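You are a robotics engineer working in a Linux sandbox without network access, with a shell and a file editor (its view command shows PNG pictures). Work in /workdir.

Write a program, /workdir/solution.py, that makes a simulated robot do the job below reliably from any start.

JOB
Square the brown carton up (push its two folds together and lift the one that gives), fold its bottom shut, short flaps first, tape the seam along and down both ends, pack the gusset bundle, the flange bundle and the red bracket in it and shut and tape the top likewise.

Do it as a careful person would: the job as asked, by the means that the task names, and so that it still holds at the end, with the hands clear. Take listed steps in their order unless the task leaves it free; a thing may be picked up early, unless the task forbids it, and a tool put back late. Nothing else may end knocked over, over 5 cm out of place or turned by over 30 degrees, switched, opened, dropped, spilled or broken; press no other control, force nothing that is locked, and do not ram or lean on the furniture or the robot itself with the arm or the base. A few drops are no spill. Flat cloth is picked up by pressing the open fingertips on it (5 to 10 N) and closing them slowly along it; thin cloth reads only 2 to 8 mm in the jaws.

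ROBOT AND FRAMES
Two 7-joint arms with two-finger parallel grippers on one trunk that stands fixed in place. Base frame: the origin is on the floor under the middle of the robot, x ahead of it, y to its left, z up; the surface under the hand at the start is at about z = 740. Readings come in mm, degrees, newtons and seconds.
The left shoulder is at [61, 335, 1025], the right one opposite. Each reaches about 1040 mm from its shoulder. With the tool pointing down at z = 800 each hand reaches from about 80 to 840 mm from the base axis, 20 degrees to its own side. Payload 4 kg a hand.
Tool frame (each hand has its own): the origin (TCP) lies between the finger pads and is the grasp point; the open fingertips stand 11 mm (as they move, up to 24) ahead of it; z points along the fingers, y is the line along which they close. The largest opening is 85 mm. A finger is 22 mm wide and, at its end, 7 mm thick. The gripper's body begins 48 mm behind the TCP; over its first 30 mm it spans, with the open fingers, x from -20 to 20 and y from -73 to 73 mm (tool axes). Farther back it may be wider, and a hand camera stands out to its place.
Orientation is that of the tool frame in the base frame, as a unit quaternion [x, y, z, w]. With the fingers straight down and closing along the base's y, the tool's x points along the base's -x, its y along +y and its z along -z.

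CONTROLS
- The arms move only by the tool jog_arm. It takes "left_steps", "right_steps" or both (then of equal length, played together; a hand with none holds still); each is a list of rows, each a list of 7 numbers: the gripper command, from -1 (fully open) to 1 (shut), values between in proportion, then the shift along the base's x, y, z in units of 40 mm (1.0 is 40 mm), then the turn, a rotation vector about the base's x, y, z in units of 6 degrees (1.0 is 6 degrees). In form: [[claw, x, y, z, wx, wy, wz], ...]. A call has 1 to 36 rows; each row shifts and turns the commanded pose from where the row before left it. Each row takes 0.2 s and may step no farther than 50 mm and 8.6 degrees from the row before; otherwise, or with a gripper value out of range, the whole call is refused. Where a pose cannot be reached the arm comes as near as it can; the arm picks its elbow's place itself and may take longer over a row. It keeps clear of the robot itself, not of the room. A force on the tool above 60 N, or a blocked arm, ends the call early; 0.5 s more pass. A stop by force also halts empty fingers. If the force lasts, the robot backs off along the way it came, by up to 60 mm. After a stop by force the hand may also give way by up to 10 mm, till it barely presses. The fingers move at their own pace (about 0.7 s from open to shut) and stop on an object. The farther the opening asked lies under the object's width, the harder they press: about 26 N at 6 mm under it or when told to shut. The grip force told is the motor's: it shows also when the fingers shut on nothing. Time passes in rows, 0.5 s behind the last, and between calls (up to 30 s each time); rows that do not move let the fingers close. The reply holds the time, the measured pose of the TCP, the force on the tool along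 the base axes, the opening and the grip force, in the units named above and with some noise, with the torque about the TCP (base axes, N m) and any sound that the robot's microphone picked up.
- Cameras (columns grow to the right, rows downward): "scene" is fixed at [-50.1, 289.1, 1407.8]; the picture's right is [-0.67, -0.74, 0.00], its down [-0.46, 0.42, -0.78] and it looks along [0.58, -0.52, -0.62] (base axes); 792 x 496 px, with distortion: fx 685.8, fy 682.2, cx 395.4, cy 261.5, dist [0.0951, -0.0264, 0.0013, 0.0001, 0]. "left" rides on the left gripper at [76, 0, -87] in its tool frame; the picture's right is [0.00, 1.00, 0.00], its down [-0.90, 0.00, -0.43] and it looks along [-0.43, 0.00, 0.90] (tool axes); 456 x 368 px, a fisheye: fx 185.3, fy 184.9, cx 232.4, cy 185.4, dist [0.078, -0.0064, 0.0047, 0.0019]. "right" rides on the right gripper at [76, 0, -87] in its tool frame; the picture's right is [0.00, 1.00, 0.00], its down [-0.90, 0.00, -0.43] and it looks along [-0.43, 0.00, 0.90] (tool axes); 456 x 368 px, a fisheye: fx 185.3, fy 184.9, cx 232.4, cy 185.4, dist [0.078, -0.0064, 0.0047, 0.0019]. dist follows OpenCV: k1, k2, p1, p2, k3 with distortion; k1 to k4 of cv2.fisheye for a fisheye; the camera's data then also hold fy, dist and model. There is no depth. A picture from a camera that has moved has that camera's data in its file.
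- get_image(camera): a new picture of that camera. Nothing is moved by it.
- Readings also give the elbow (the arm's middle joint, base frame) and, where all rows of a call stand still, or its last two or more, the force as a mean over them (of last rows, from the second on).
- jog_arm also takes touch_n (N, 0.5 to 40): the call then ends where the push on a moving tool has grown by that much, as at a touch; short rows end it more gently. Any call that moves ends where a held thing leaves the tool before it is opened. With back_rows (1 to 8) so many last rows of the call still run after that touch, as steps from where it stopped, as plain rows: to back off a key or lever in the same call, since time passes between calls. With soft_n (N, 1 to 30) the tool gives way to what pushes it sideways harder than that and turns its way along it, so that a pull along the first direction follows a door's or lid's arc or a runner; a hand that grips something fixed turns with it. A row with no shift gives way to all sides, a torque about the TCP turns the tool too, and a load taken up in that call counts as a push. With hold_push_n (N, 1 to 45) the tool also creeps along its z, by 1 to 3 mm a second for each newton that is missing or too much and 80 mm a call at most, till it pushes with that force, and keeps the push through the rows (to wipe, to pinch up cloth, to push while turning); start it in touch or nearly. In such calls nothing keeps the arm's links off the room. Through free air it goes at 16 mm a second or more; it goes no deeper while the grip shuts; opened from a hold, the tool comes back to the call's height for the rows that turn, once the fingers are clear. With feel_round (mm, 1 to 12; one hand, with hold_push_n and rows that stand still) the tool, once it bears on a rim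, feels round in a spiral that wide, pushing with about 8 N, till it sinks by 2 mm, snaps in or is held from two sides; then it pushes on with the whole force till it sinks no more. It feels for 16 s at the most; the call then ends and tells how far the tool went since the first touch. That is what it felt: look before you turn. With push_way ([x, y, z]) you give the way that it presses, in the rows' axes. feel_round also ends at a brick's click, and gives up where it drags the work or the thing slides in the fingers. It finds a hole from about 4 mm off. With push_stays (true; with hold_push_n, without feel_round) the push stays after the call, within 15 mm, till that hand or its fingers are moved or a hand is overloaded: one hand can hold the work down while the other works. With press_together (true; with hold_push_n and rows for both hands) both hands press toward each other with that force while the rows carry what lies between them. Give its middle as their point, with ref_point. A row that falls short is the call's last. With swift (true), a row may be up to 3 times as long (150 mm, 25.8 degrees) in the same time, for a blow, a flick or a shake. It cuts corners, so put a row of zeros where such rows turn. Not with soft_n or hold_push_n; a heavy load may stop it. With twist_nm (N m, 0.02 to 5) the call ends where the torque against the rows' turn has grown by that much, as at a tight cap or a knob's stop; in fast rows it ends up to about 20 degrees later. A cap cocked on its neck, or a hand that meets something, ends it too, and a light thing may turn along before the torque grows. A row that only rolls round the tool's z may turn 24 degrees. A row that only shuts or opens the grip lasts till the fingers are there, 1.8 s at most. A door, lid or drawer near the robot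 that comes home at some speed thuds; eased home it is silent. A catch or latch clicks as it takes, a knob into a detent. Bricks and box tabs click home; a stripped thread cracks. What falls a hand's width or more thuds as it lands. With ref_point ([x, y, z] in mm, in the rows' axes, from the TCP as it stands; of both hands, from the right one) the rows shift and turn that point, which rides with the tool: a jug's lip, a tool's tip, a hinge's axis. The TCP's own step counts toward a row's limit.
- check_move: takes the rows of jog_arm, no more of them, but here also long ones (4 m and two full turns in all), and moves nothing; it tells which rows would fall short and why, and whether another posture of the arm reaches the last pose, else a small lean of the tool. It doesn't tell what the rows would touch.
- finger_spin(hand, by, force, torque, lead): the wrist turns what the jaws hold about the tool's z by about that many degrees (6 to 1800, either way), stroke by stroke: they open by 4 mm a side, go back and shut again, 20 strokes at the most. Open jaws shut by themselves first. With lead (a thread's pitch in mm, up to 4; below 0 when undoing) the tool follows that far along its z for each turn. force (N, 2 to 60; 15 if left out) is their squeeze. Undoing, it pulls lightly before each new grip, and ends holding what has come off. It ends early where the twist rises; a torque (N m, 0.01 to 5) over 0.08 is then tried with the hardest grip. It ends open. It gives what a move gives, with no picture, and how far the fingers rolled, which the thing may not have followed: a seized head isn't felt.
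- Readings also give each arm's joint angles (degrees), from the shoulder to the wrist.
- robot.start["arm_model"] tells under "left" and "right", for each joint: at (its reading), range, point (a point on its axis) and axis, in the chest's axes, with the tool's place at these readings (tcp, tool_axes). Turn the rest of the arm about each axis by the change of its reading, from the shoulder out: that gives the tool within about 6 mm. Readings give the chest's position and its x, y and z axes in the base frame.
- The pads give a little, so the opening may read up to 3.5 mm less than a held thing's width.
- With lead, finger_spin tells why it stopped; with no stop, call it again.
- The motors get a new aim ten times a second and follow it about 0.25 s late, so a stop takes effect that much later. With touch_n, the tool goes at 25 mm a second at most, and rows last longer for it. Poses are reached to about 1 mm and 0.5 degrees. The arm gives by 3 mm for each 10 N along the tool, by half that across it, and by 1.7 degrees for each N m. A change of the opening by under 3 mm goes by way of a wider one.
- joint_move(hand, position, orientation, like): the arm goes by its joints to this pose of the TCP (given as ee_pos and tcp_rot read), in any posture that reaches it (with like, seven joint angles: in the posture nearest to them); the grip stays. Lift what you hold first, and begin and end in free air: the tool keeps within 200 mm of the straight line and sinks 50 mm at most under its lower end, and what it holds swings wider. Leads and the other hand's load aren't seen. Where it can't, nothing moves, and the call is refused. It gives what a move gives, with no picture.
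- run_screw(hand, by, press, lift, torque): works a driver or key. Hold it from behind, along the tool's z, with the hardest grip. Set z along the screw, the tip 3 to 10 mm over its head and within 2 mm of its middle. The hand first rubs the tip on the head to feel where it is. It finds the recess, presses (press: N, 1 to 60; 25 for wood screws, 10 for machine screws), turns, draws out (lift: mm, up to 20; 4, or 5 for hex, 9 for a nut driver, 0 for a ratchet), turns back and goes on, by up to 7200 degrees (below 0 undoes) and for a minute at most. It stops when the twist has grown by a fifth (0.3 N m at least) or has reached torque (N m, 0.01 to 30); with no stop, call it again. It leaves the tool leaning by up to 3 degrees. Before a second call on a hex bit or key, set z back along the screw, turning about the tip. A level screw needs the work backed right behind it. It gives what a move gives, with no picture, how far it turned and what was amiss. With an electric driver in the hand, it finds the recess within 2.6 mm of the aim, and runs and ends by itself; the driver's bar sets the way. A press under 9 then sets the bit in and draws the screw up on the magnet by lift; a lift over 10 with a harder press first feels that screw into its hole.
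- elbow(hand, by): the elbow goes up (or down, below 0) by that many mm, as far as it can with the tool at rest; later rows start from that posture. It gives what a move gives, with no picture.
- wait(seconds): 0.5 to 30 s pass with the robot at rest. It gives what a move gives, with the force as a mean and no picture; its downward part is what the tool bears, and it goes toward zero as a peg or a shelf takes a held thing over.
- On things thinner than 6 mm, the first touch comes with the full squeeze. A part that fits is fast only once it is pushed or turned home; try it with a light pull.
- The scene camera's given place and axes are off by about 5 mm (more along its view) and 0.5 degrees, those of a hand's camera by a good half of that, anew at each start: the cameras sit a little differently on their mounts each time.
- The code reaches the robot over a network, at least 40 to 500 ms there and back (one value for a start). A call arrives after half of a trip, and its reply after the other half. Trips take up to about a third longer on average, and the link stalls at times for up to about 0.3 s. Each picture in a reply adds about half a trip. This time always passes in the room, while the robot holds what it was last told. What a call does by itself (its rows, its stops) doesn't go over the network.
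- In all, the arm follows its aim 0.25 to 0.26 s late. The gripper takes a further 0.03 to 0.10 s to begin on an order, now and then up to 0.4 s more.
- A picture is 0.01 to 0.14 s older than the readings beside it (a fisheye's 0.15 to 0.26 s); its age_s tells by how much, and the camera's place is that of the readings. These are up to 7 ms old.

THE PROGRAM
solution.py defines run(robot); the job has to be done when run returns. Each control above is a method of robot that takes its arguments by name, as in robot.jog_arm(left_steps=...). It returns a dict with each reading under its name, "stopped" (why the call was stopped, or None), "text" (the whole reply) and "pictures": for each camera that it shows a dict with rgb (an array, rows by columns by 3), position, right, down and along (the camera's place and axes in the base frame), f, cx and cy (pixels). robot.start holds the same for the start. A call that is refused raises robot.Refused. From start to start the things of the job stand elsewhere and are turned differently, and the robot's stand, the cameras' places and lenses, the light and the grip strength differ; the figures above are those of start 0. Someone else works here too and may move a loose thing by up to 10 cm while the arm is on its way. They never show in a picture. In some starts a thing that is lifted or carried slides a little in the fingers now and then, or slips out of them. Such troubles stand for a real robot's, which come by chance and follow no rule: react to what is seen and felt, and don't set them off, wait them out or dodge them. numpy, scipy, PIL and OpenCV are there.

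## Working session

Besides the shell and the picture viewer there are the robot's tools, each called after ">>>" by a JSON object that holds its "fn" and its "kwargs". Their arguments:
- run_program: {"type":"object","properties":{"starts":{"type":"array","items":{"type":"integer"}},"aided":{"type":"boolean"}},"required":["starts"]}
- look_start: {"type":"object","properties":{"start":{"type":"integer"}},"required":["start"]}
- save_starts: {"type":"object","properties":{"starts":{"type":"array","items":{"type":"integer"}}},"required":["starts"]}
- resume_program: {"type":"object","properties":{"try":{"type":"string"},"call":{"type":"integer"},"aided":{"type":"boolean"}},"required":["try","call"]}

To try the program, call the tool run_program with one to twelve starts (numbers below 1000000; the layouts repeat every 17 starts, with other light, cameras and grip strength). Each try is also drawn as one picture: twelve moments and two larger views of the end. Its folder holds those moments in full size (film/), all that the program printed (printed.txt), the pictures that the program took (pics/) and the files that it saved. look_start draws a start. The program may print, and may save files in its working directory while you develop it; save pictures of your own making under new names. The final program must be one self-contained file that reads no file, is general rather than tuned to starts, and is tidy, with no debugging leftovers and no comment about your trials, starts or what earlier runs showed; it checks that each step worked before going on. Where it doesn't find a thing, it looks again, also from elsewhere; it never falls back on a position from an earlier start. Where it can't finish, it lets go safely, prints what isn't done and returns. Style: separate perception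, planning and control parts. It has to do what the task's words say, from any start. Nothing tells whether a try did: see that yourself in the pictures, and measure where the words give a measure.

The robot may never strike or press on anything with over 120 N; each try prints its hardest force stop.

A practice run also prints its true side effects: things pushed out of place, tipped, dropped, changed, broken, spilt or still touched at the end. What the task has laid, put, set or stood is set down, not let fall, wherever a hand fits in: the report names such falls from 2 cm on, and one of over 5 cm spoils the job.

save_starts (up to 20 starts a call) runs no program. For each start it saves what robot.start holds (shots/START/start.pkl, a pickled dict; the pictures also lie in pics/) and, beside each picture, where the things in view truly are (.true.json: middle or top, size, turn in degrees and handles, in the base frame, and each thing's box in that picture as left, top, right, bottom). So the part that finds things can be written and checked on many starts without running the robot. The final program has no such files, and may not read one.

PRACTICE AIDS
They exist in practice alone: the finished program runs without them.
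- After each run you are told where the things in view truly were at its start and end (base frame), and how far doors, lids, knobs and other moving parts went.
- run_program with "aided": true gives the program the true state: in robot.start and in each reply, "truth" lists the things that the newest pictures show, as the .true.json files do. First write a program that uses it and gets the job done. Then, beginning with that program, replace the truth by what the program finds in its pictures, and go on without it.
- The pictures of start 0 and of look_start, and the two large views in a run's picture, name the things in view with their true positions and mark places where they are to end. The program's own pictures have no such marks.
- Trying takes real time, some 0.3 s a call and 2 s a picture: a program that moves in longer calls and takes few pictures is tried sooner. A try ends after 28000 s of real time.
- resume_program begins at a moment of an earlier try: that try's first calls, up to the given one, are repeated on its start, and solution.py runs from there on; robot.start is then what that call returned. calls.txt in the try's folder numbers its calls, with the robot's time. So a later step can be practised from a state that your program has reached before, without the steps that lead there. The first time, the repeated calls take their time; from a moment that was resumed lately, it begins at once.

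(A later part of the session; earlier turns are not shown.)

View /workdir/runs/002_start10/film.png

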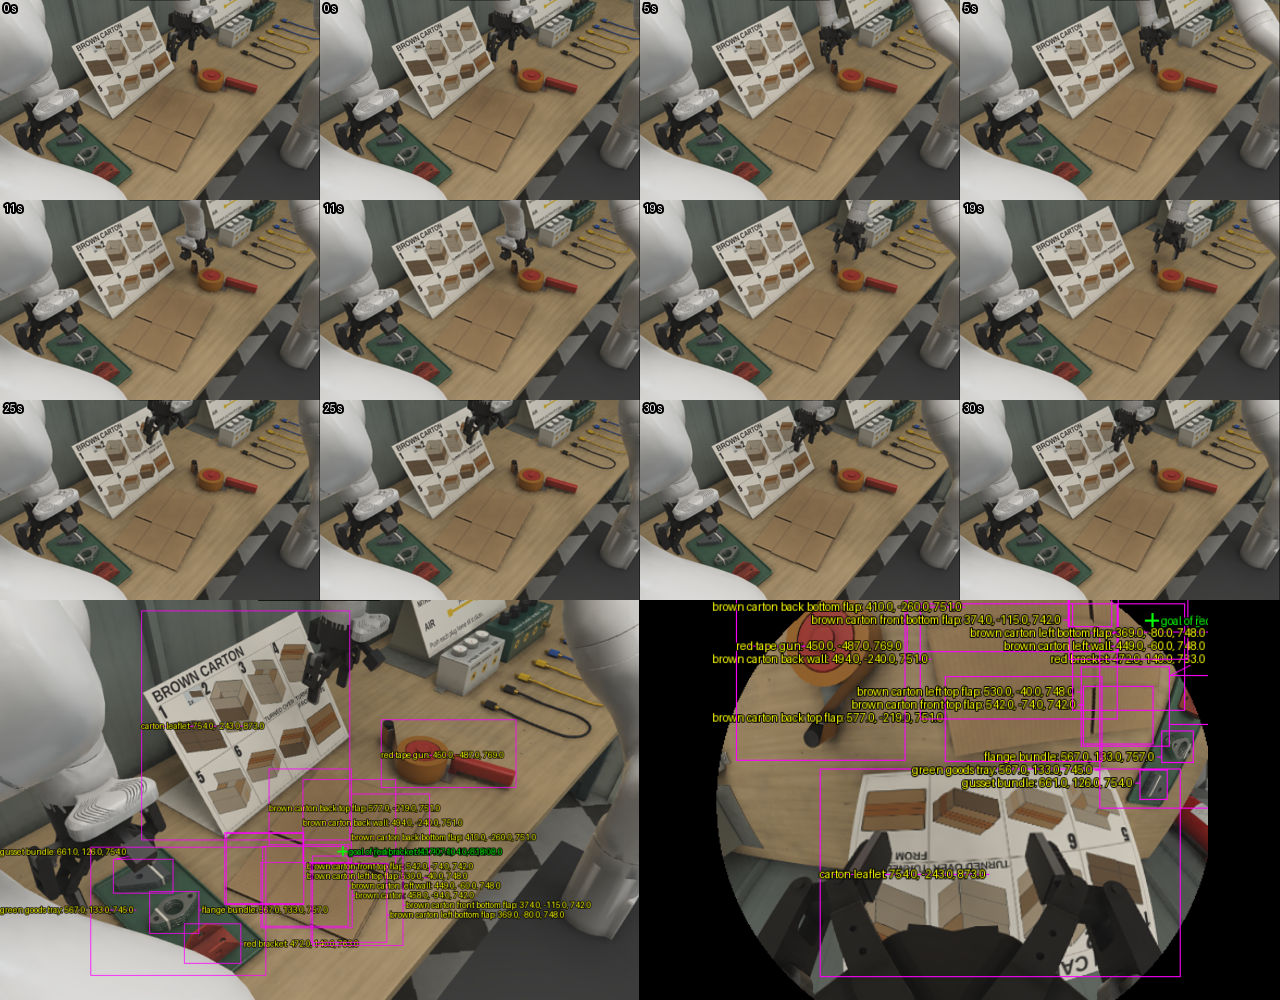

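```bash
cd /workdir; cat > mont.py <<'EOF'
import sys
from PIL import Image, ImageDraw
import os
def mont(files,out,cols=3,scale=1.0):
    ims=[Image.open(f).convert('RGB') for f in files]
    ims=[im.resize((int(im.width*scale),int(im.height*scale)),Image.LANCZOS) for im in ims]
    w=max(i.width for i in ims); h=max(i.height for i in ims)
    rows=(len(ims)+cols-1)//cols
    W=Image.new('RGB',(w*min(cols,len(ims)),h*rows))
    for i,(im,f) in enumerate(zip(ims,files)):
        ImageDraw.Draw(im).text((3,3),os.path.basename(f),fill=(255,255,0))
        W.paste(im,((i%cols)*w,(i//cols)*h))
    W.save(out)
if __name__=='__main__':
    mont(sys.argv[3:],'/workdir/v/m.png',int(sys.argv[1]),float(sys.argv[2]))
EOF
python3 mont.py 2 1.7 runs/002_start10/pics/0{03,07,11,16}_right.png
```

```text
(no output)
```

View /workdir/v/m.png

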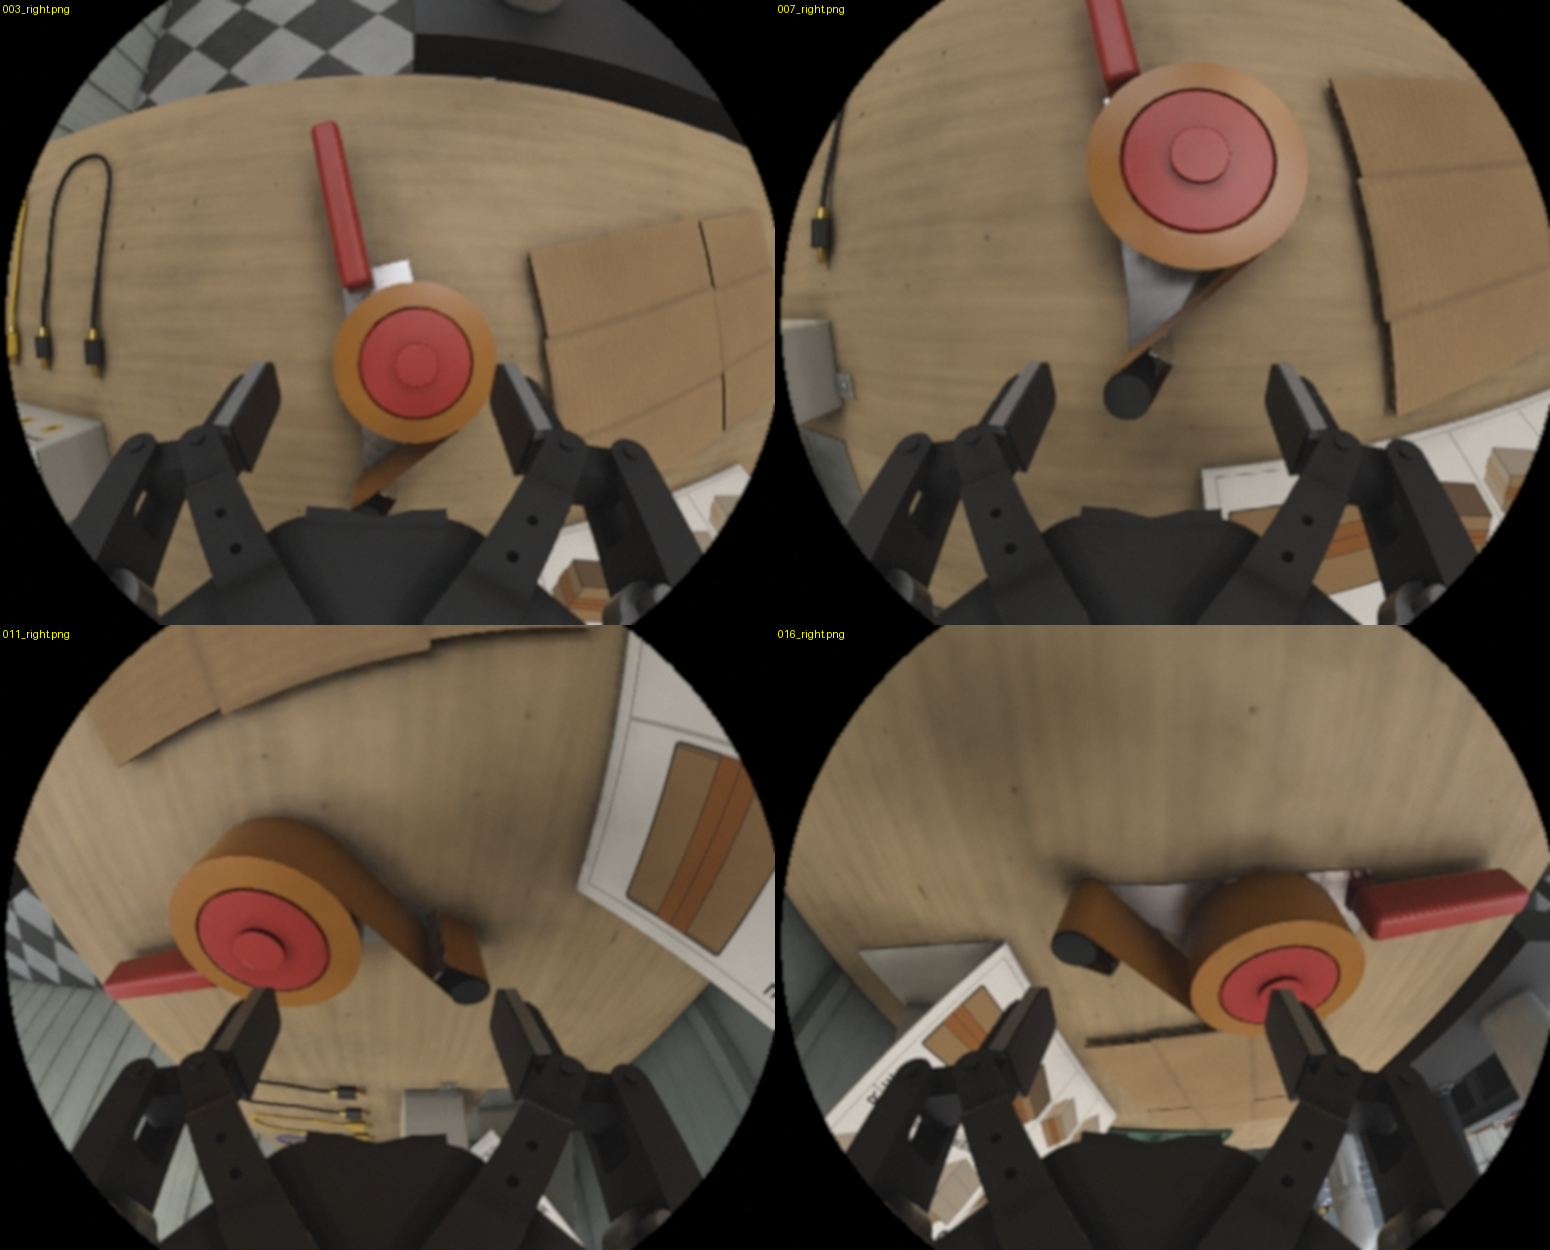

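```bash
cd /workdir; cat > cam.py <<'EOF'
import numpy as np, json, cv2
from PIL import Image
def load(path):
    d=json.load(open(path.replace('.png','.json')))
    d={k:(np.array(v,float) if isinstance(v,list) else v) for k,v in d.items()}
    d['rgb']=np.array(Image.open(path).convert('RGB')); return d
def project(pic,P):
    P=np.asarray(P,float); q=P-pic['position']
    x,y,z=q@pic['right'],q@pic['down'],q@pic['along']
    k=pic['dist']
    if pic['model']=='fisheye':
        r=np.hypot(x,y)+1e-9; th=np.arctan2(r,z); t2=th*th
        td=th*(1+t2*(k[0]+t2*(k[1]+t2*(k[2]+t2*k[3]))))
        a,b=x/r*td,y/r*td
    else:
        z=np.maximum(z,1); a,b=x/z,y/z; r2=a*a+b*b
        s=1+r2*(k[0]+r2*(k[1]+r2*k[4]))
        a,b=a*s+2*k[2]*a*b+k[3]*(r2+2*a*a), b*s+k[2]*(r2+2*b*b)+2*k[3]*a*b
    return np.stack([pic['f']*a+pic['cx'],pic['fy']*b+pic['cy']],-1)
def ray(pic,uv):
    uv=np.asarray(uv,float); a=(uv[...,0]-pic['cx'])/pic['f']; b=(uv[...,1]-pic['cy'])/pic['fy']; k=pic['dist']
    if pic['model']=='fisheye':
        td=np.hypot(a,b)+1e-9; th=td.copy()
        for _ in range(12):
            t2=th*th; th=td/(1+t2*(k[0]+t2*(k[1]+t2*(k[2]+t2*k[3]))))
        x,y,z=a/td*np.sin(th),b/td*np.sin(th),np.cos(th)
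    else:
        x,y=a.copy(),b.copy()
        for _ in range(12):
            r2=x*x+y*y; s=1+r2*(k[0]+r2*(k[1]+r2*k[4]))
            x,y=(a-2*k[2]*x*y-k[3]*(r2+2*x*x))/s,(b-k[2]*(r2+2*y*y)-2*k[3]*x*y)/s
        z=np.ones_like(x)
    d=x[...,None]*pic['right']+y[...,None]*pic['down']+z[...,None]*pic['along']
    return d/np.linalg.norm(d,axis=-1,keepdims=True)
def ortho(pic,o,ex,ey,xr,yr,res=1.0):
    xs=np.arange(xr[0],xr[1],res); ys=np.arange(yr[0],yr[1],res)
    P=np.asarray(o,float)+xs[None,:,None]*np.asarray(ex,float)+ys[:,None,None]*np.asarray(ey,float)
    uv=project(pic,P).astype(np.float32)
    return cv2.remap(pic['rgb'],uv[...,0],uv[...,1],cv2.INTER_CUBIC)
def grid(img,xr,yr,res,step=20):
    img=img.copy(); ov=img.copy()
    for x in range(int(np.ceil(xr[0]/step))*step,int(xr[1]),step):
        c=int(round((x-xr[0])/res)); cv2.line(ov,(c,0),(c,img.shape[0]),(0,255,255),1)
    for y in range(int(np.ceil(yr[0]/step))*step,int(yr[1]),step):
        c=int(round((y-yr[0])/res)); cv2.line(ov,(0,c),(img.shape[1],c),(0,255,255),1)
    img=cv2.addWeighted(img,.75,ov,.25,0)
    for x in range(int(np.ceil(xr[0]/step))*step,int(xr[1]),step):
        cv2.putText(img,str(x),(int((x-xr[0])/res)+1,10),0,.35,(255,255,0),1)
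    for y in range(int(np.ceil(yr[0]/step))*step,int(yr[1]),step):
        cv2.putText(img,str(y),(1,int((y-yr[0])/res)-1),0,.35,(255,255,0),1)
    return img
EOF
python3 -c "
from cam import *
a=np.radians(13); ex=np.array([np.cos(a),np.sin(a),0]); ey=np.array([np.sin(a),-np.cos(a),0])
out=[]
xr=(-170,180); yr=(-80,80)
for f,z in [('003',798),('007',795),('007',742)]:
    p=load(f'runs/002_start10/pics/{f}_right.png')
    out.append(grid(ortho(p,[450,-487,z],ex,ey,xr,yr,.35),xr,yr,.35))
Image.fromarray(np.vstack(out)).save('v/m.png')
# leaflet
p=load('shots/5/pics/000_scene.png')
src=np.float32([[540,20],[792,175],[655,402],[441,205]])
p=load('shots/9/pics/000_scene.png')
src=np.float32([[523,51],[738,136],[613,324],[447,201]])
H=cv2.getPerspectiveTransform(src,np.float32([[0,0],[1260,0],[1260,900],[0,900]]))
Image.fromarray(cv2.warpPerspective(p['rgb'],H,(1260,900),flags=cv2.INTER_CUBIC)).save('v/l.png')
"
```

```text
(no output)
```

View /workdir/v/m.png

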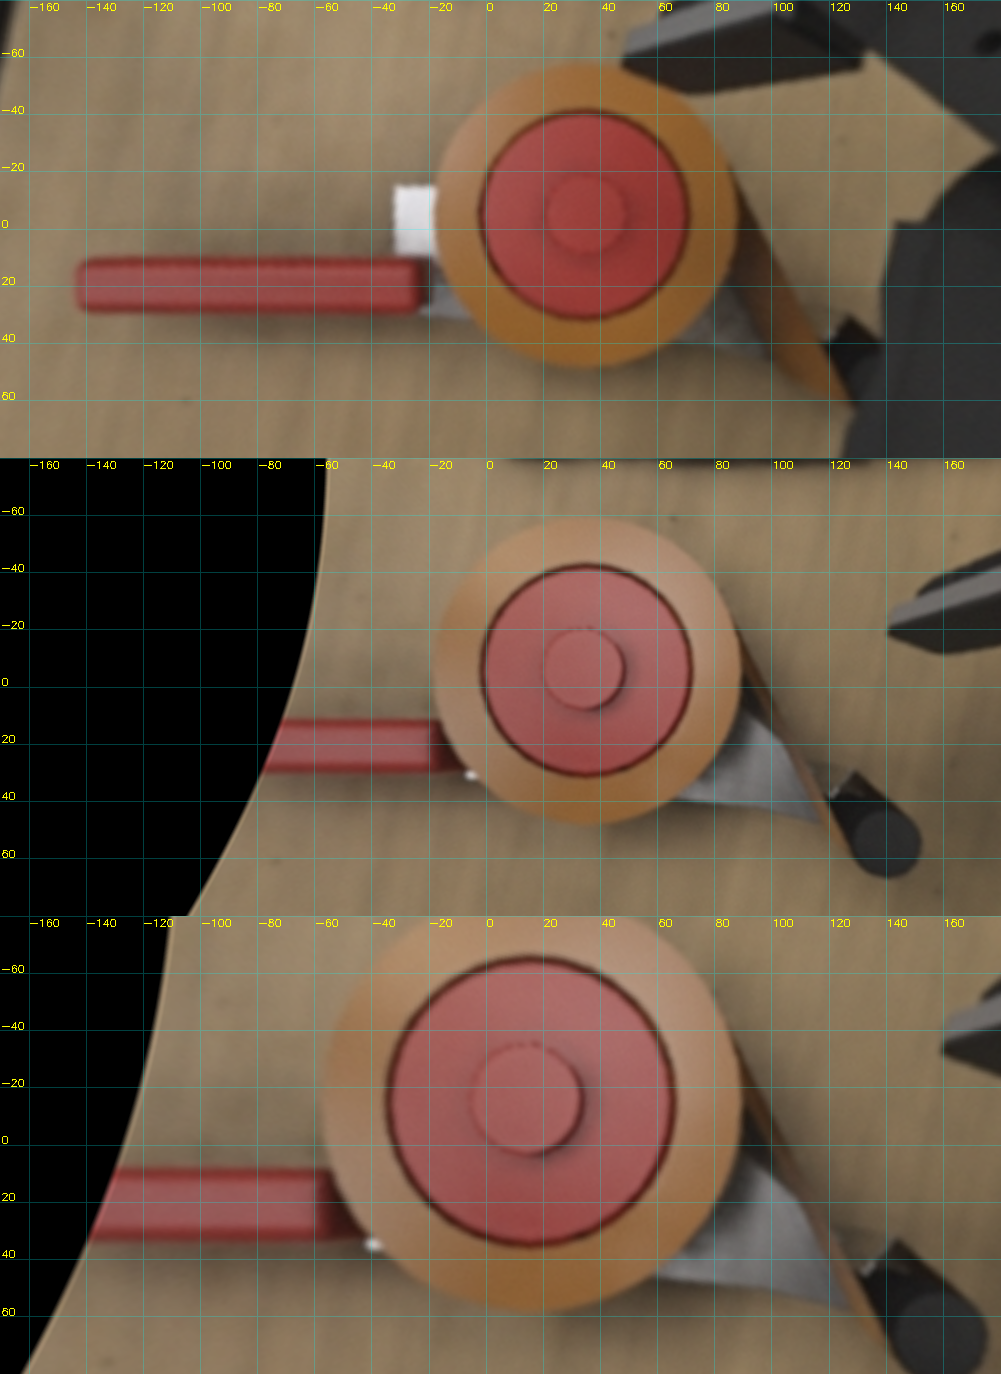

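View /workdir/v/l.png

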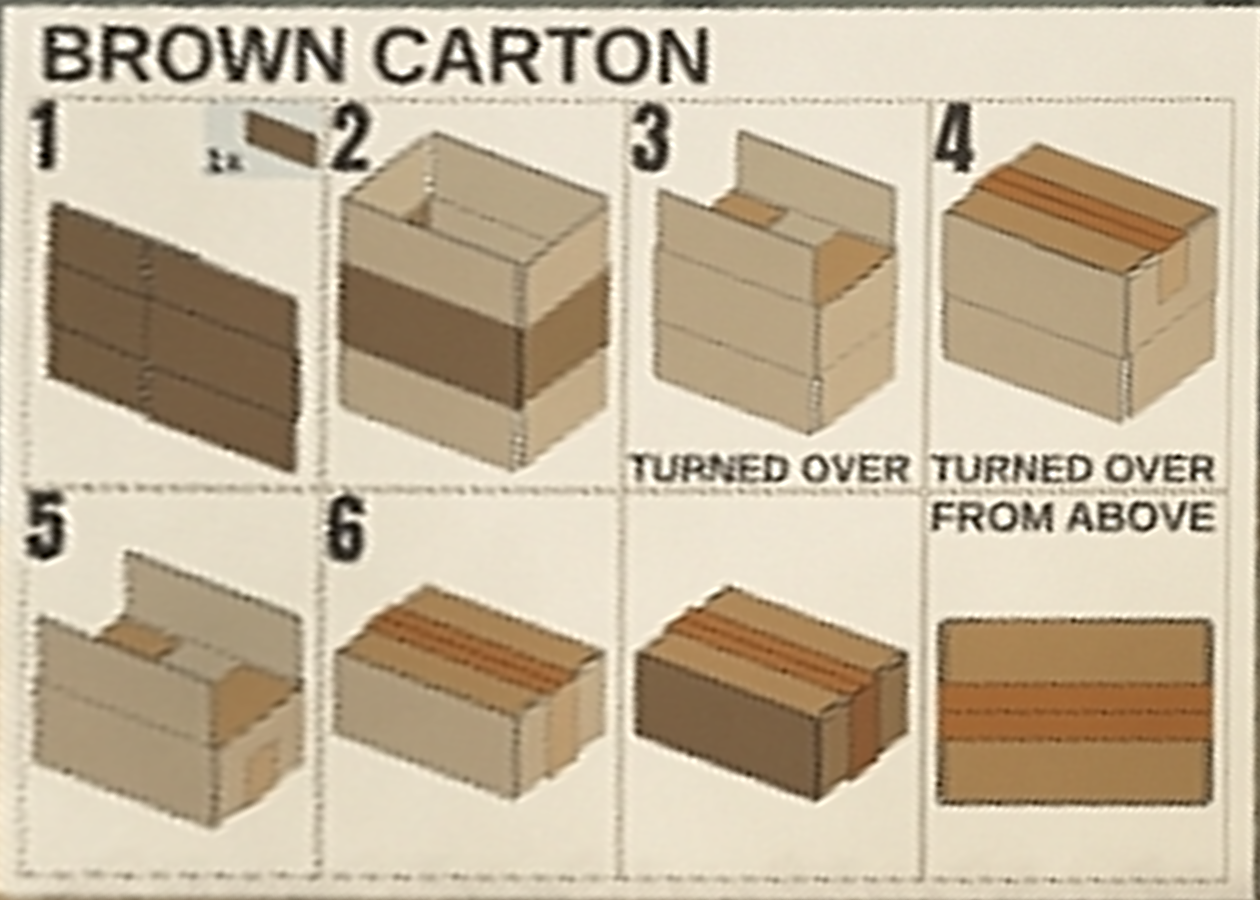

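```bash
cd /workdir; cat > dev.py <<'EOF'
import numpy as np, json, os, sys
from scipy.spatial.transform import Rotation as Rot
np.set_printoptions(precision=1,suppress=True,linewidth=200)
X,Y,Z=np.eye(3)
LOG=None
def log(*a):
    global LOG
    if LOG is None: LOG=open('log.txt','a')
    print(*a,file=LOG,flush=True)
def unit(v):
    v=np.asarray(v,float); return v/np.linalg.norm(v)
def frame(z,x):
    z=unit(z); x=np.asarray(x,float); x=unit(x-z*(x@z)); return np.column_stack([x,np.cross(z,x),z])
def rot(axis,deg): return Rot.from_rotvec(unit(axis)*np.radians(deg)).as_matrix()
def heading(deg): return np.array([np.cos(np.radians(deg)),np.sin(np.radians(deg)),0])
def opening(mm): return float(np.clip(1-2*mm/85,-1,1))
class Ctl:
    def __init__(s,robot):
        s.r=robot; s.last=robot.start; s.n=0
        s.grip={h:(1.0 if s.last[h+'_gripper_force']>5 else opening(s.last[h+'_opening'])) for h in ('left','right')}
        s.cmd={h:s.pose(h) for h in ('left','right')}; s.T={}; s.note(s.last)
    def note(s,r):
        for t in r.get('truth',[]): s.T[t['name'].replace('brown carton ','')]=t
    def pose(s,h):
        return np.array(s.last[h+'_ee_pos']),Rot.from_quat(s.last[h+'_tcp_rot']).as_matrix()
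    def force(s,h): return np.array(s.last[h+'_force'])
    def rows(s,paths,speed,turn):
        hs=list(paths); out={h:[] for h in hs}; cur={h:(*s.cmd[h],s.grip[h]) for h in hs}
        for k in range(len(paths[hs[0]])):
            seg={}; n=1
            for h in hs:
                w=paths[h][k]; p0,R0,g0=cur[h]
                p=p0 if w[0] is None else np.asarray(w[0],float); R=R0 if len(w)<2 or w[1] is None else w[1]; g=w[2] if len(w)>2 else g0
                d=p-p0; rv=np.degrees(Rot.from_matrix(R@R0.T).as_rotvec()); seg[h]=(d,rv,g); cur[h]=(p,R,g)
                n=int(max(n,np.ceil(np.linalg.norm(d)/(speed*.2)-1e-6),np.ceil(np.linalg.norm(rv)/(turn*.2)-1e-6)))
            for h in hs:
                d,rv,g=seg[h]; out[h]+=[[float(v) for v in (g,*(d/n/40),*(rv/n/6))]]*n
        return out,cur
    def go(s,left=None,right=None,speed=200,turn=40,tag='',hold=0,**kw):
        paths={h:(p if isinstance(p,list) else [p]) for h,p in (('left',left),('right',right)) if p is not None}
        out,cur=s.rows(paths,speed,turn)
        for h in out: out[h]+= [[cur[h][2],0,0,0,0,0,0]]*hold
        n=len(next(iter(out.values())))
        for i in range(0,n,36):
            s.last=s.r.jog_arm(**{h+'_steps':out[h][i:i+36] for h in out},**kw); s.n+=1; s.note(s.last)
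            if s.last['stopped']: break
        for h in out:
            s.grip[h]=cur[h][2]; s.cmd[h]=cur[h][:2]
        msg=f"[{s.n}] {tag} t={s.last['t']}"
        for h in out:
            p,R=s.pose(h); e=p-cur[h][0]; er=np.degrees(Rot.from_matrix(R@cur[h][1].T).magnitude())
            msg+=f" | {h[0]} p={p} e={e} er={er:.1f} F={s.force(h)} M={s.last[h+'_torque']} op={s.last[h+'_opening']} gf={s.last[h+'_gripper_force']}"
            if s.last['stopped'] or 'hold_push_n' in kw or 'soft_n' in kw or np.linalg.norm(e)>20 or er>8: s.cmd[h]=(p,R); msg+=' RESYNC'
        head=s.last['text'].split('t: ')[0].strip().replace('\n',' / ')
        extra=[l for l in s.last['text'].split('\n') if 'sound' in l or 'heard' in l]
        log(msg, s.last['stopped'] or '', head, *extra)
        return s.last
    def wait(s,t=0.5):
        s.last=s.r.wait(seconds=t); s.n+=1; s.note(s.last)
        log(f"[{s.n}] wait F l={s.force('left')} r={s.force('right')} M l={s.last['left_torque']} r={s.last['right_torque']} p l={s.pose('left')[0]} r={s.pose('right')[0]}")
    def pic(s,cam):
        r=s.r.get_image(camera=cam); s.n+=1; s.note(r); s.fresh=[t['name'] for t in r.get('truth',[])]; return r['pictures'][cam]
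    def joints(s,h): return np.array(s.last[h+'_joint angles'])
    def angles(s):
        log('   ',{k:t['now'] for k,t in s.T.items() if 'now' in t and t['name'] in s.fresh}, {k:v for k,v in s.T.get('brown carton',{}).items() if k in('centre','yaw','tilt')})
def cam_pose(cam,at,up):
    al=unit(np.array(at,float)-cam); dn=-np.array(up,float); dn=unit(dn-al*(dn@al)); rt=np.cross(dn,al)
    C=np.column_stack([rt,dn,al]); Ct=np.column_stack([[0,1,0],unit([-.903,0,-.43]),unit([-.43,0,.903])])
    R=C@Ct.T; return np.array(cam)-R@np.array([76,0,-87.]),R
EOF
cat > solution.py <<'EOF'
import sys; sys.path.insert(0,'/workdir')
from dev import *
def run(robot):
    c=Ctl(robot)
    g=c.T['red tape gun']; o=np.array(g['centre']); gx=heading(g['yaw']); gy=np.cross(Z,gx)
    tip=o+gx*135-gy*45+Z*29
    def view(cam,xdir,z=-Z):
        R=frame(z,xdir); p=cam-R@np.array([76,0,-87.])
        c.go(right=[(p+Z*60,R),(p,R)],hold=2); c.pic('right'); c.go(right=(p+Z*60,R))
    view(tip+Z*62,-gx)
    view(tip+Z*62+gy*25,-gx)
    view(tip+Z*55+gy*0+gx*0,gy)
    view(tip+Z*55+gy*40+gx*20,gy)
    view(tip+Z*50+gy*60+gx*40,unit(gy-gx*.3))
    view(o-gx*80-gy*90+Z*90,gy*.01-gx)
    # table push test
    R=frame(-Z,-X)
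    c.go(right=[(np.array([400,-640,900]),R,1),(np.array([400,-640,790]),R,1)],hold=2)
    c.go(right=(np.array([400,-640,740]),R,1),touch_n=3,tag='touch')
    c.wait()
    p=c.cmd['right'][0]
    c.go(right=(p-Z*4,R),speed=20,tag='down4'); c.wait()
    c.go(right=(None,),hold=2,tag='zero'); c.wait()
    c.go(right=(None,),hold=2,tag='zero'); c.wait()
    c.go(right=(p-Z*7,R),speed=20,tag='down3'); c.wait()
    c.go(right=(p+Z*30,R),tag='up')
    c.go(right=(None,None,-1),tag='open')
    c.go(right=(np.array([400,-640,740]),R),touch_n=3,tag='touch open')
    c.go(right=(p+Z*30,R,0),tag='up')
    c.go(right=(np.array([400,-640,740]),R),touch_n=3,tag='touch half')
    c.go(right=(p+Z*100,R,0),tag='up')
EOF
```

```text
(no output)
```

>>> {"fn": "run_program", "kwargs": {"starts": [14], "aided": true}}

```text
start 14: the program ran to its end; ended at 46 s after 35 calls; force stops 0; side effects: none; picture: runs/003_start14/film.png
truly, at the start (base frame, mm): brown carton middle [488.0, -124.0, 742.0], turned -75.0 degrees; gusset bundle middle [370.0, 203.0, 754.0], turned -87.0 degrees; brown carton inside top [448.0, -134.0, 818.0], turned -75.0 degrees; flange bundle middle [465.0, 207.0, 757.0], turned -87.0 degrees; red bracket middle [560.0, 212.0, 763.0], turned -87.0 degrees; green goods tray middle [465.0, 207.0, 745.0], turned -87.0 degrees; brown carton left wall middle [479.0, -90.0, 748.0], turned to 2.0 degrees (shut 90.0, open 0.0); brown carton back wall middle [527.0, -268.0, 751.0], turned to 178.0 degrees (shut 90.0, open 0.0); brown carton front top flap middle [572.0, -101.0, 742.0], turned to 0.0 degrees (shut 90.0, open 0.0); brown carton left top flap middle [559.0, -68.0, 748.0], turned to 0.0 degrees (shut 90.0, open 0.0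); brown carton back top flap middle [611.0, -246.0, 751.0], turned to 0.0 degrees (shut 90.0, open 0.0); brown carton front bottom flap middle [405.0, -146.0, 742.0], turned to 0.0 degrees (shut 90.0, open 0.0); brown carton left bottom flap middle [400.0, -111.0, 748.0], turned to 0.0 degrees (shut 90.0, open 0.0); brown carton back bottom flap middle [444.0, -291.0, 751.0], turned to 0.0 degrees (shut 90.0, open 0.0); carton leaflet middle [836.0, -70.0, 873.0], turned -83.0 degrees; red tape gun middle [482.0, -471.0, 769.0], turned -6.0 degrees
truly, at the end (base frame, mm): brown carton middle [488.0, -124.0, 742.0], turned -75.0 degrees; gusset bundle middle [370.0, 203.0, 754.0], turned -87.0 degrees; brown carton inside top [448.0, -134.0, 818.0], turned -75.0 degrees; flange bundle middle [465.0, 207.0, 757.0], turned -87.0 degrees; red bracket middle [560.0, 212.0, 763.0], turned -87.0 degrees; black hose middle [408.0, -795.0, 744.0]; black plug middle [543.0, -745.0, 749.0], turned -90.0 degrees; red tape gun middle [481.0, -471.0, 769.0], turned -5.0 degrees; green goods tray middle [465.0, 207.0, 745.0], turned -87.0 degrees; black plug middle [543.0, -845.0, 749.0], turned -90.0 degrees; brown carton right bottom flap middle [457.0, -324.0, 744.0], turned to -0.0 degrees (shut 90.0, open 0.0); yellow plug middle [543.0, -925.0, 749.0], turned -90.0 degrees; brown carton back bottom flap middle [444.0, -291.0, 751.0], turned to 0.0 degrees (shut 90.0, open 0.0); brown carton back wall middle [527.0, -268.0, 751.0], turned to 178.0 degrees (shut 90.0, open 0.0); brown carton left top flap middle [559.0, -68.0, 748.0], turned to 0.0 degrees (shut 90.0, open 0.0); brown carton left wall middle [479.0, -90.0, 748.0], turned to 2.0 degrees (shut 90.0, open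 0.0)
truly, parts that move: brown carton left wall turns from 90 (shut) to 0 (open) degrees: 2 at the start, 2 to 2 on the way, 2 at the end; brown carton back wall turns from 90 (shut) to 0 (open) degrees: 178 at the start, 178 to 178 on the way, 178 at the end; brown carton front top flap turns from 90 (shut) to 0 (open) degrees: 0 at the start, 0 to 0 on the way, 0 at the end; brown carton left top flap turns from 90 (shut) to 0 (open) degrees: 0 at the start, 0 to 0 on the way, 0 at the end; brown carton back top flap turns from 90 (shut) to 0 (open) degrees: 0 at the start, 0 to 0 on the way, 0 at the end; brown carton front bottom flap turns from 90 (shut) to 0 (open) degrees: 0 at the start, 0 to 0 on the way, 0 at the end; brown carton left bottom flap turns from 90 (shut) to 0 (open) degrees: 0 at the start, 0 to 0 on the way, 0 at the end; brown carton back bottom flap turns from 90 (shut) to 0 (open) degrees: 0 at the start, 0 to 0 on the way, 0 at the end
```

```bash
cd /workdir; d=$(ls -d runs/* | tail -1); cat $d/log.txt | cut -c1-330 | tail -18; python3 mont.py 3 1.3 $(ls $d/pics/*_right.png | tail -n +2)
```

```text
[18]  t=22.8 | r p=[ 467.5 -557.6  833.4] e=[-1.   3.2  1.4] er=0.2 F=[-0.1 -0.1 -0.9] M=[0.01, -0.02, 0.01] op=85.2 gf=0.0  
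[19]  t=25.1 | r p=[ 400.5 -640.1  790.6] e=[ 0.5 -0.1  0.6] er=0.3 F=[-0.6  0.4  0. ] M=[0.01, 0.0, 0.04] op=0.0 gf=16.7  
[20] touch t=27.1 | r p=[ 398.9 -639.1  764. ] e=[-1.1  0.9 24. ] er=0.2 F=[0.3 0.6 0.7] M=[0.01, 0.01, 0.02] op=0.0 gf=17.1 RESYNC stopped in row 2 (right hand): the force on the tool changed by as much as was asked; the commanded pose now lies on the row's line, as far along as the tool got 
[21] wait F l=[ 0.2 -0.7  0.3] r=[-0.3  0.1 -0.1] M l=[0.01, -0.01, 0.01] r=[0.01, 0.02, -0.03] p l=[562.7 277.  974.2] r=[ 398.9 -639.2  764. ]
[22] down4 t=29.0 | r p=[ 398.9 -639.2  763.9] e=[ 0.  -0.1  3.9] er=0.3 F=[-3.9  3.  10.9] M=[0.07, 0.05, -0.01] op=0.0 gf=16.9  
[23] wait F l=[0.  0.4 0.1] r=[-4.4  3.3 10.7] M l=[-0.03, -0.02, -0.02] r=[0.09, 0.04, -0.03] p l=[562.5 277.3 974.2] r=[ 398.9 -639.2  763.9]
[24] zero t=31.2 | r p=[ 398.9 -639.2  763.9] e=[ 0.  -0.1  3.9] er=0.2 F=[-3.4  2.6 10.8] M=[0.04, 0.06, 0.01] op=0.0 gf=17.3  
[25] wait F l=[-0.6 -0.5 -0.5] r=[-3.1  2.4 10.3] M l=[-0.05, 0.0, 0.03] r=[0.06, 0.05, -0.03] p l=[562.5 277.3 974.2] r=[ 398.9 -639.2  763.9]
[26] zero t=33.4 | r p=[ 398.9 -639.2  763.9] e=[ 0.  -0.1  3.9] er=0.2 F=[-3.6  1.6 10.9] M=[0.07, 0.07, 0.02] op=0.0 gf=16.7  
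[27] wait F l=[-0.2  0.3  0.5] r=[-2.6  1.6  9.9] M l=[0.01, 0.01, 0.01] r=[0.05, 0.06, 0.0] p l=[562.5 277.3 974.2] r=[ 398.9 -639.2  763.9]
[28] down3 t=35.2 | r p=[ 398.9 -639.2  763.9] e=[ 0.  -0.1  6.9] er=0.3 F=[-5.2  3.2 17.2] M=[0.12, 0.08, -0.02] op=0.0 gf=17.7  
[29] wait F l=[ 0.4 -0.7  0.5] r=[-5.1  3.1 16.5] M l=[0.01, 0.02, 0.07] r=[0.07, 0.09, -0.04] p l=[562.4 277.4 974.3] r=[ 398.9 -639.2  763.9]
[30] up t=37.1 | r p=[ 399.2 -640.7  790.8] e=[ 0.3 -1.6 -3.2] er=0.3 F=[-0.4 -0.2  0. ] M=[-0.03, -0.03, -0.01] op=0.0 gf=17.2  
[31] open t=38.6 | r p=[ 399.4 -640.9  790.9] e=[ 0.5 -1.8 -3.1] er=0.3 F=[-0.6 -0.3  0.2] M=[0.02, -0.02, 0.01] op=84.7 gf=0.1  
[32] touch open t=41.2 | r p=[ 401.4 -641.3  751. ] e=[ 1.4 -1.3 11. ] er=0.2 F=[0.2 0.2 0.4] M=[0.08, 0.01, 0.01] op=85.1 gf=0.1 RESYNC stopped in row 2 (right hand): the force on the tool changed by as much as was asked; the commanded pose now lies on the row's line, as far along as the tool got 
[33] up t=42.7 | r p=[ 397.6 -640.   794.2] e=[-1.3 -0.9  0.2] er=0.2 F=[-0.7 -0.5  0.2] M=[-0.02, -0.01, -0.01] op=42.6 gf=0.1  
[34] touch half t=44.9 | r p=[ 399.4 -640.3  762. ] e=[-0.6 -0.3 22. ] er=0.3 F=[0.  0.7 1.2] M=[-0.02, 0.0, 0.0] op=42.6 gf=0.0 RESYNC stopped in row 2 (right hand): the force on the tool changed by as much as was asked; the commanded pose now lies on the row's line, as far along as the tool got 
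[35] up t=46.2 | r p=[ 398.7 -636.5  865. ] e=[-0.2  2.6  1. ] er=0.2 F=[ 0.1 -0.1  0.4] M=[-0.01, 0.03, -0.02] op=42.6 gf=0.0  
```

View /workdir/v/m.png

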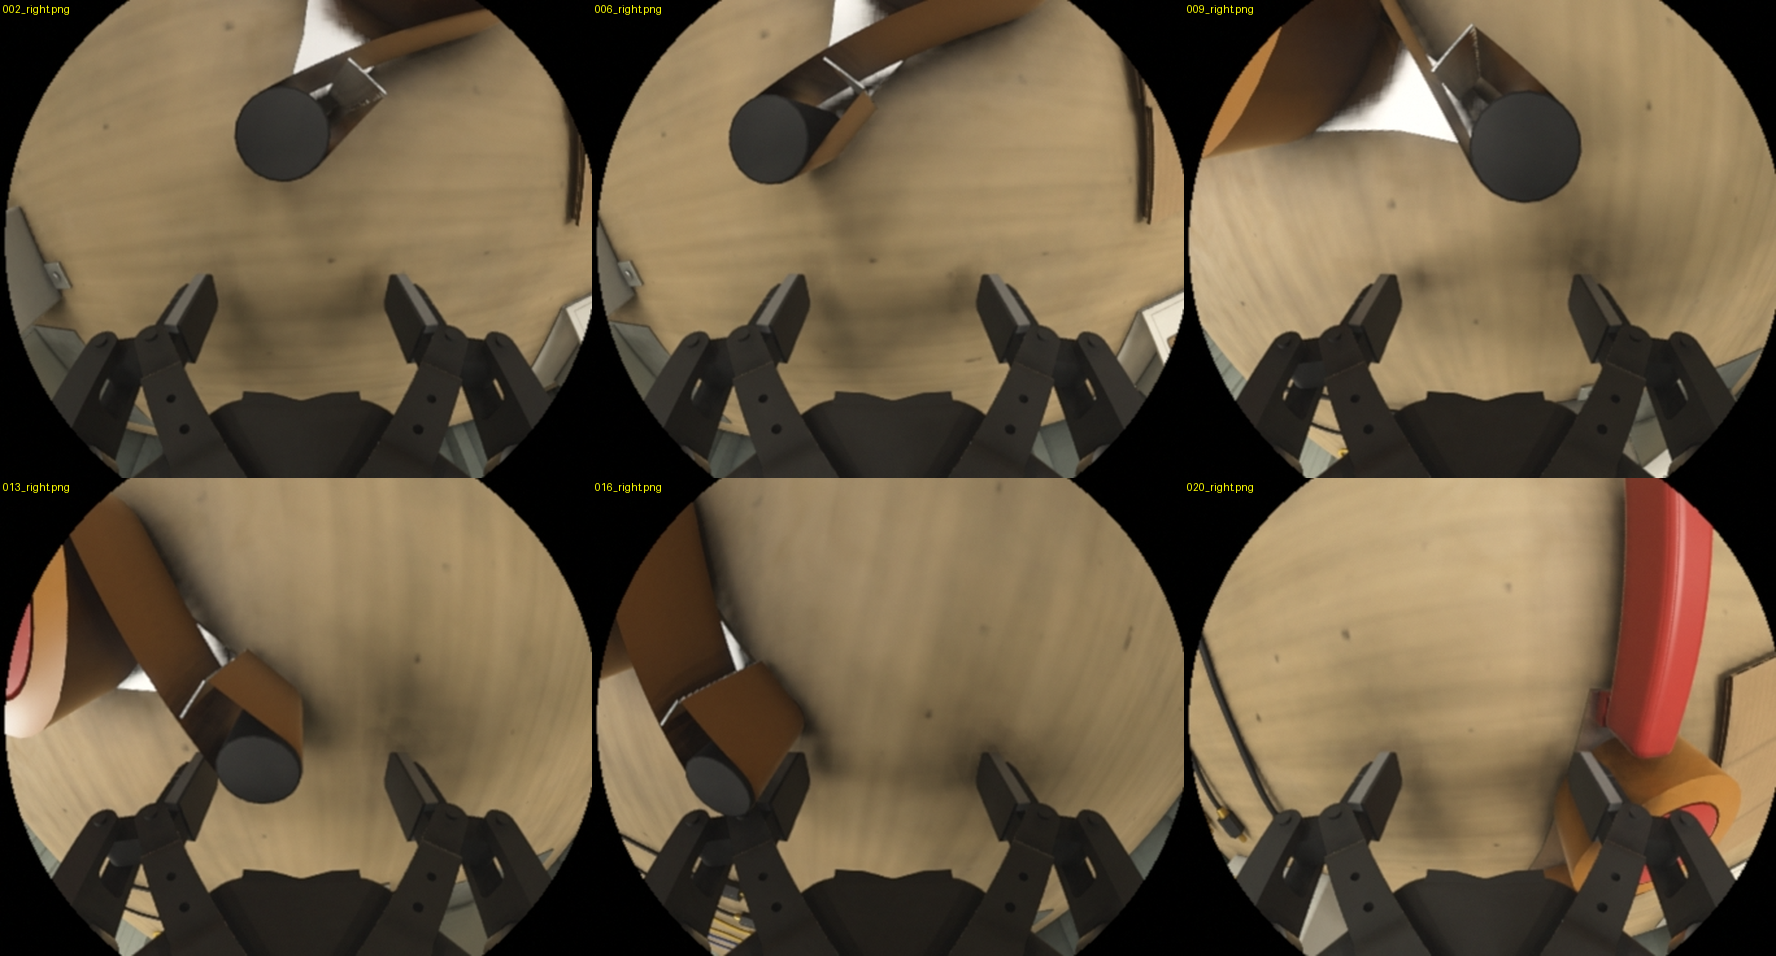

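```bash
cd /workdir; head -18 runs/003_start14/log.txt | cut -c1-130; python3 -c "
from cam import *
np.set_printoptions(precision=1,suppress=True)
a=np.radians(-5.5); ex=np.array([np.cos(a),np.sin(a),0]); ey=np.array([-np.sin(a),np.cos(a),0]); o=np.array([482,-471,0.])
P={k:load(f'runs/003_start14/pics/{k}_right.png') for k in ['002','006','009','013','016','020']}
def tri(obs):
    A=np.zeros((3,3)); b=np.zeros(3)
    for k,uv in obs.items():
        d=ray(P[k],np.array(uv)/1.3-.1); M=np.eye(3)-np.outer(d,d); A+=M; b+=M@P[k]['position']
    p=np.linalg.solve(A,b); return np.array([(p-o)@ex,(p-o)@ey,p[2]])
print('roller',tri({'002':(283,134),'006':(771-592,139),'009':(1525-1184,147),'013':(259,769-478)}))
print('edge',tri({'002':(386,94),'006':(872-592,95),'009':(1473-1184,26),'013':(206,680-478)}))
print('root',tri({'002':(349,59),'006':(825-592,58),'009':(1433-1184,69),'013':(182,716-478)}))
out=[]
xr=(100,170); yr=(25,80)
for f in ['002','006','009']:
    out.append(grid(ortho(P[f],[482,-471,796],ex,-ey,xr,yr,.125),xr,yr,.125,10))
Image.fromarray(np.hstack(out)).save('v/m.png')
"
```

```text
[1]  t=3.8 | r p=[ 687.5 -538.8  774.8] e=[ 0.4 -1.   1.8] er=0.3 F=[ 0.3 -0.3 -0.5] M=[0.0, -0.02, 0.01] op=85.2 gf=0.0  
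[3]  t=4.9 | r p=[ 685.5 -536.1  834.3] e=[-1.6  1.7  1.3] er=0.4 F=[ 0.1 -0.2  0.1] M=[0.02, -0.04, 0.0] op=85.2 gf=0.1  
[4]  t=6.5 | r p=[ 690.8 -510.7  774. ] e=[1.  2.2 1. ] er=0.3 F=[ 0.   0.1 -0.7] M=[0.02, -0.01, -0.02] op=85.2 gf=0.1  
[6]  t=7.5 | r p=[ 691.3 -511.4  835.4] e=[1.5 1.5 2.4] er=0.2 F=[0. 0. 0.] M=[-0.02, -0.05, 0.02] op=85.2 gf=0.1  
[7]  t=11.3 | r p=[ 601.9 -603.   764.6] e=[-1.7  2.4 -1.4] er=0.4 F=[ 0.5  0.4 -0.9] M=[-0.01, -0.02, 0.01] op=85.2 gf=0.0  
[9]  t=12.3 | r p=[ 602.4 -602.9  826.3] e=[-1.2  2.5  0.3] er=0.4 F=[-1.2  0.7 -0.2] M=[-0.03, 0.0, 0.03] op=85.2 gf=0.0  
[10]  t=14.1 | r p=[ 626.1 -567.   765.5] e=[-1.6  0.8 -0.5] er=0.4 F=[-0.8  0.   0. ] M=[0.02, 0.03, 0.0] op=85.2 gf=0.0  
[12]  t=15.1 | r p=[ 627.2 -566.4  825.2] e=[-0.5  1.4 -0.8] er=0.4 F=[-0.1  0.6  0.5] M=[0.01, 0.01, 0.01] op=85.2 gf=0.1  
[13]  t=17.1 | r p=[ 674.8 -548.9  759.3] e=[ 3.1  0.2 -1.7] er=0.0 F=[-0.8  0.8  0. ] M=[0.02, 0.01, 0.03] op=85.2 gf=0.1  
[15]  t=18.3 | r p=[ 673.3 -547.1  821.5] e=[1.6 2.  0.5] er=0.2 F=[ 0.3 -0.1 -0.3] M=[0.0, 0.02, 0.02] op=85.2 gf=0.0  
[16]  t=21.7 | r p=[ 467.5 -557.4  773.2] e=[-1.   3.4  1.2] er=0.2 F=[ 0.3 -0.3  0.5] M=[-0.03, -0.01, -0.01] op=85.2 gf=0.1  
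[18]  t=22.8 | r p=[ 467.5 -557.6  833.4] e=[-1.   3.2  1.4] er=0.2 F=[-0.1 -0.1 -0.9] M=[0.01, -0.02, 0.01] op=85.2 gf=0.0  
[19]  t=25.1 | r p=[ 400.5 -640.1  790.6] e=[ 0.5 -0.1  0.6] er=0.3 F=[-0.6  0.4  0. ] M=[0.01, 0.0, 0.04] op=0.0 gf=16.7  
[20] touch t=27.1 | r p=[ 398.9 -639.1  764. ] e=[-1.1  0.9 24. ] er=0.2 F=[0.3 0.6 0.7] M=[0.01, 0.01, 0.02] op=0.0 gf=17.1 RESYN
[21] wait F l=[ 0.2 -0.7  0.3] r=[-0.3  0.1 -0.1] M l=[0.01, -0.01, 0.01] r=[0.01, 0.02, -0.03] p l=[562.7 277.  974.2] r=[ 398.9 
[22] down4 t=29.0 | r p=[ 398.9 -639.2  763.9] e=[ 0.  -0.1  3.9] er=0.3 F=[-3.9  3.  10.9] M=[0.07, 0.05, -0.01] op=0.0 gf=16.9  
[23] wait F l=[0.  0.4 0.1] r=[-4.4  3.3 10.7] M l=[-0.03, -0.02, -0.02] r=[0.09, 0.04, -0.03] p l=[562.5 277.3 974.2] r=[ 398.9 -
[24] zero t=31.2 | r p=[ 398.9 -639.2  763.9] e=[ 0.  -0.1  3.9] er=0.2 F=[-3.4  2.6 10.8] M=[0.04, 0.06, 0.01] op=0.0 gf=17.3  
roller [138.1 -48.9 797.2]
edge [127.2 -22.1 795.7]
root [118.8 -32.2 797.7]
```

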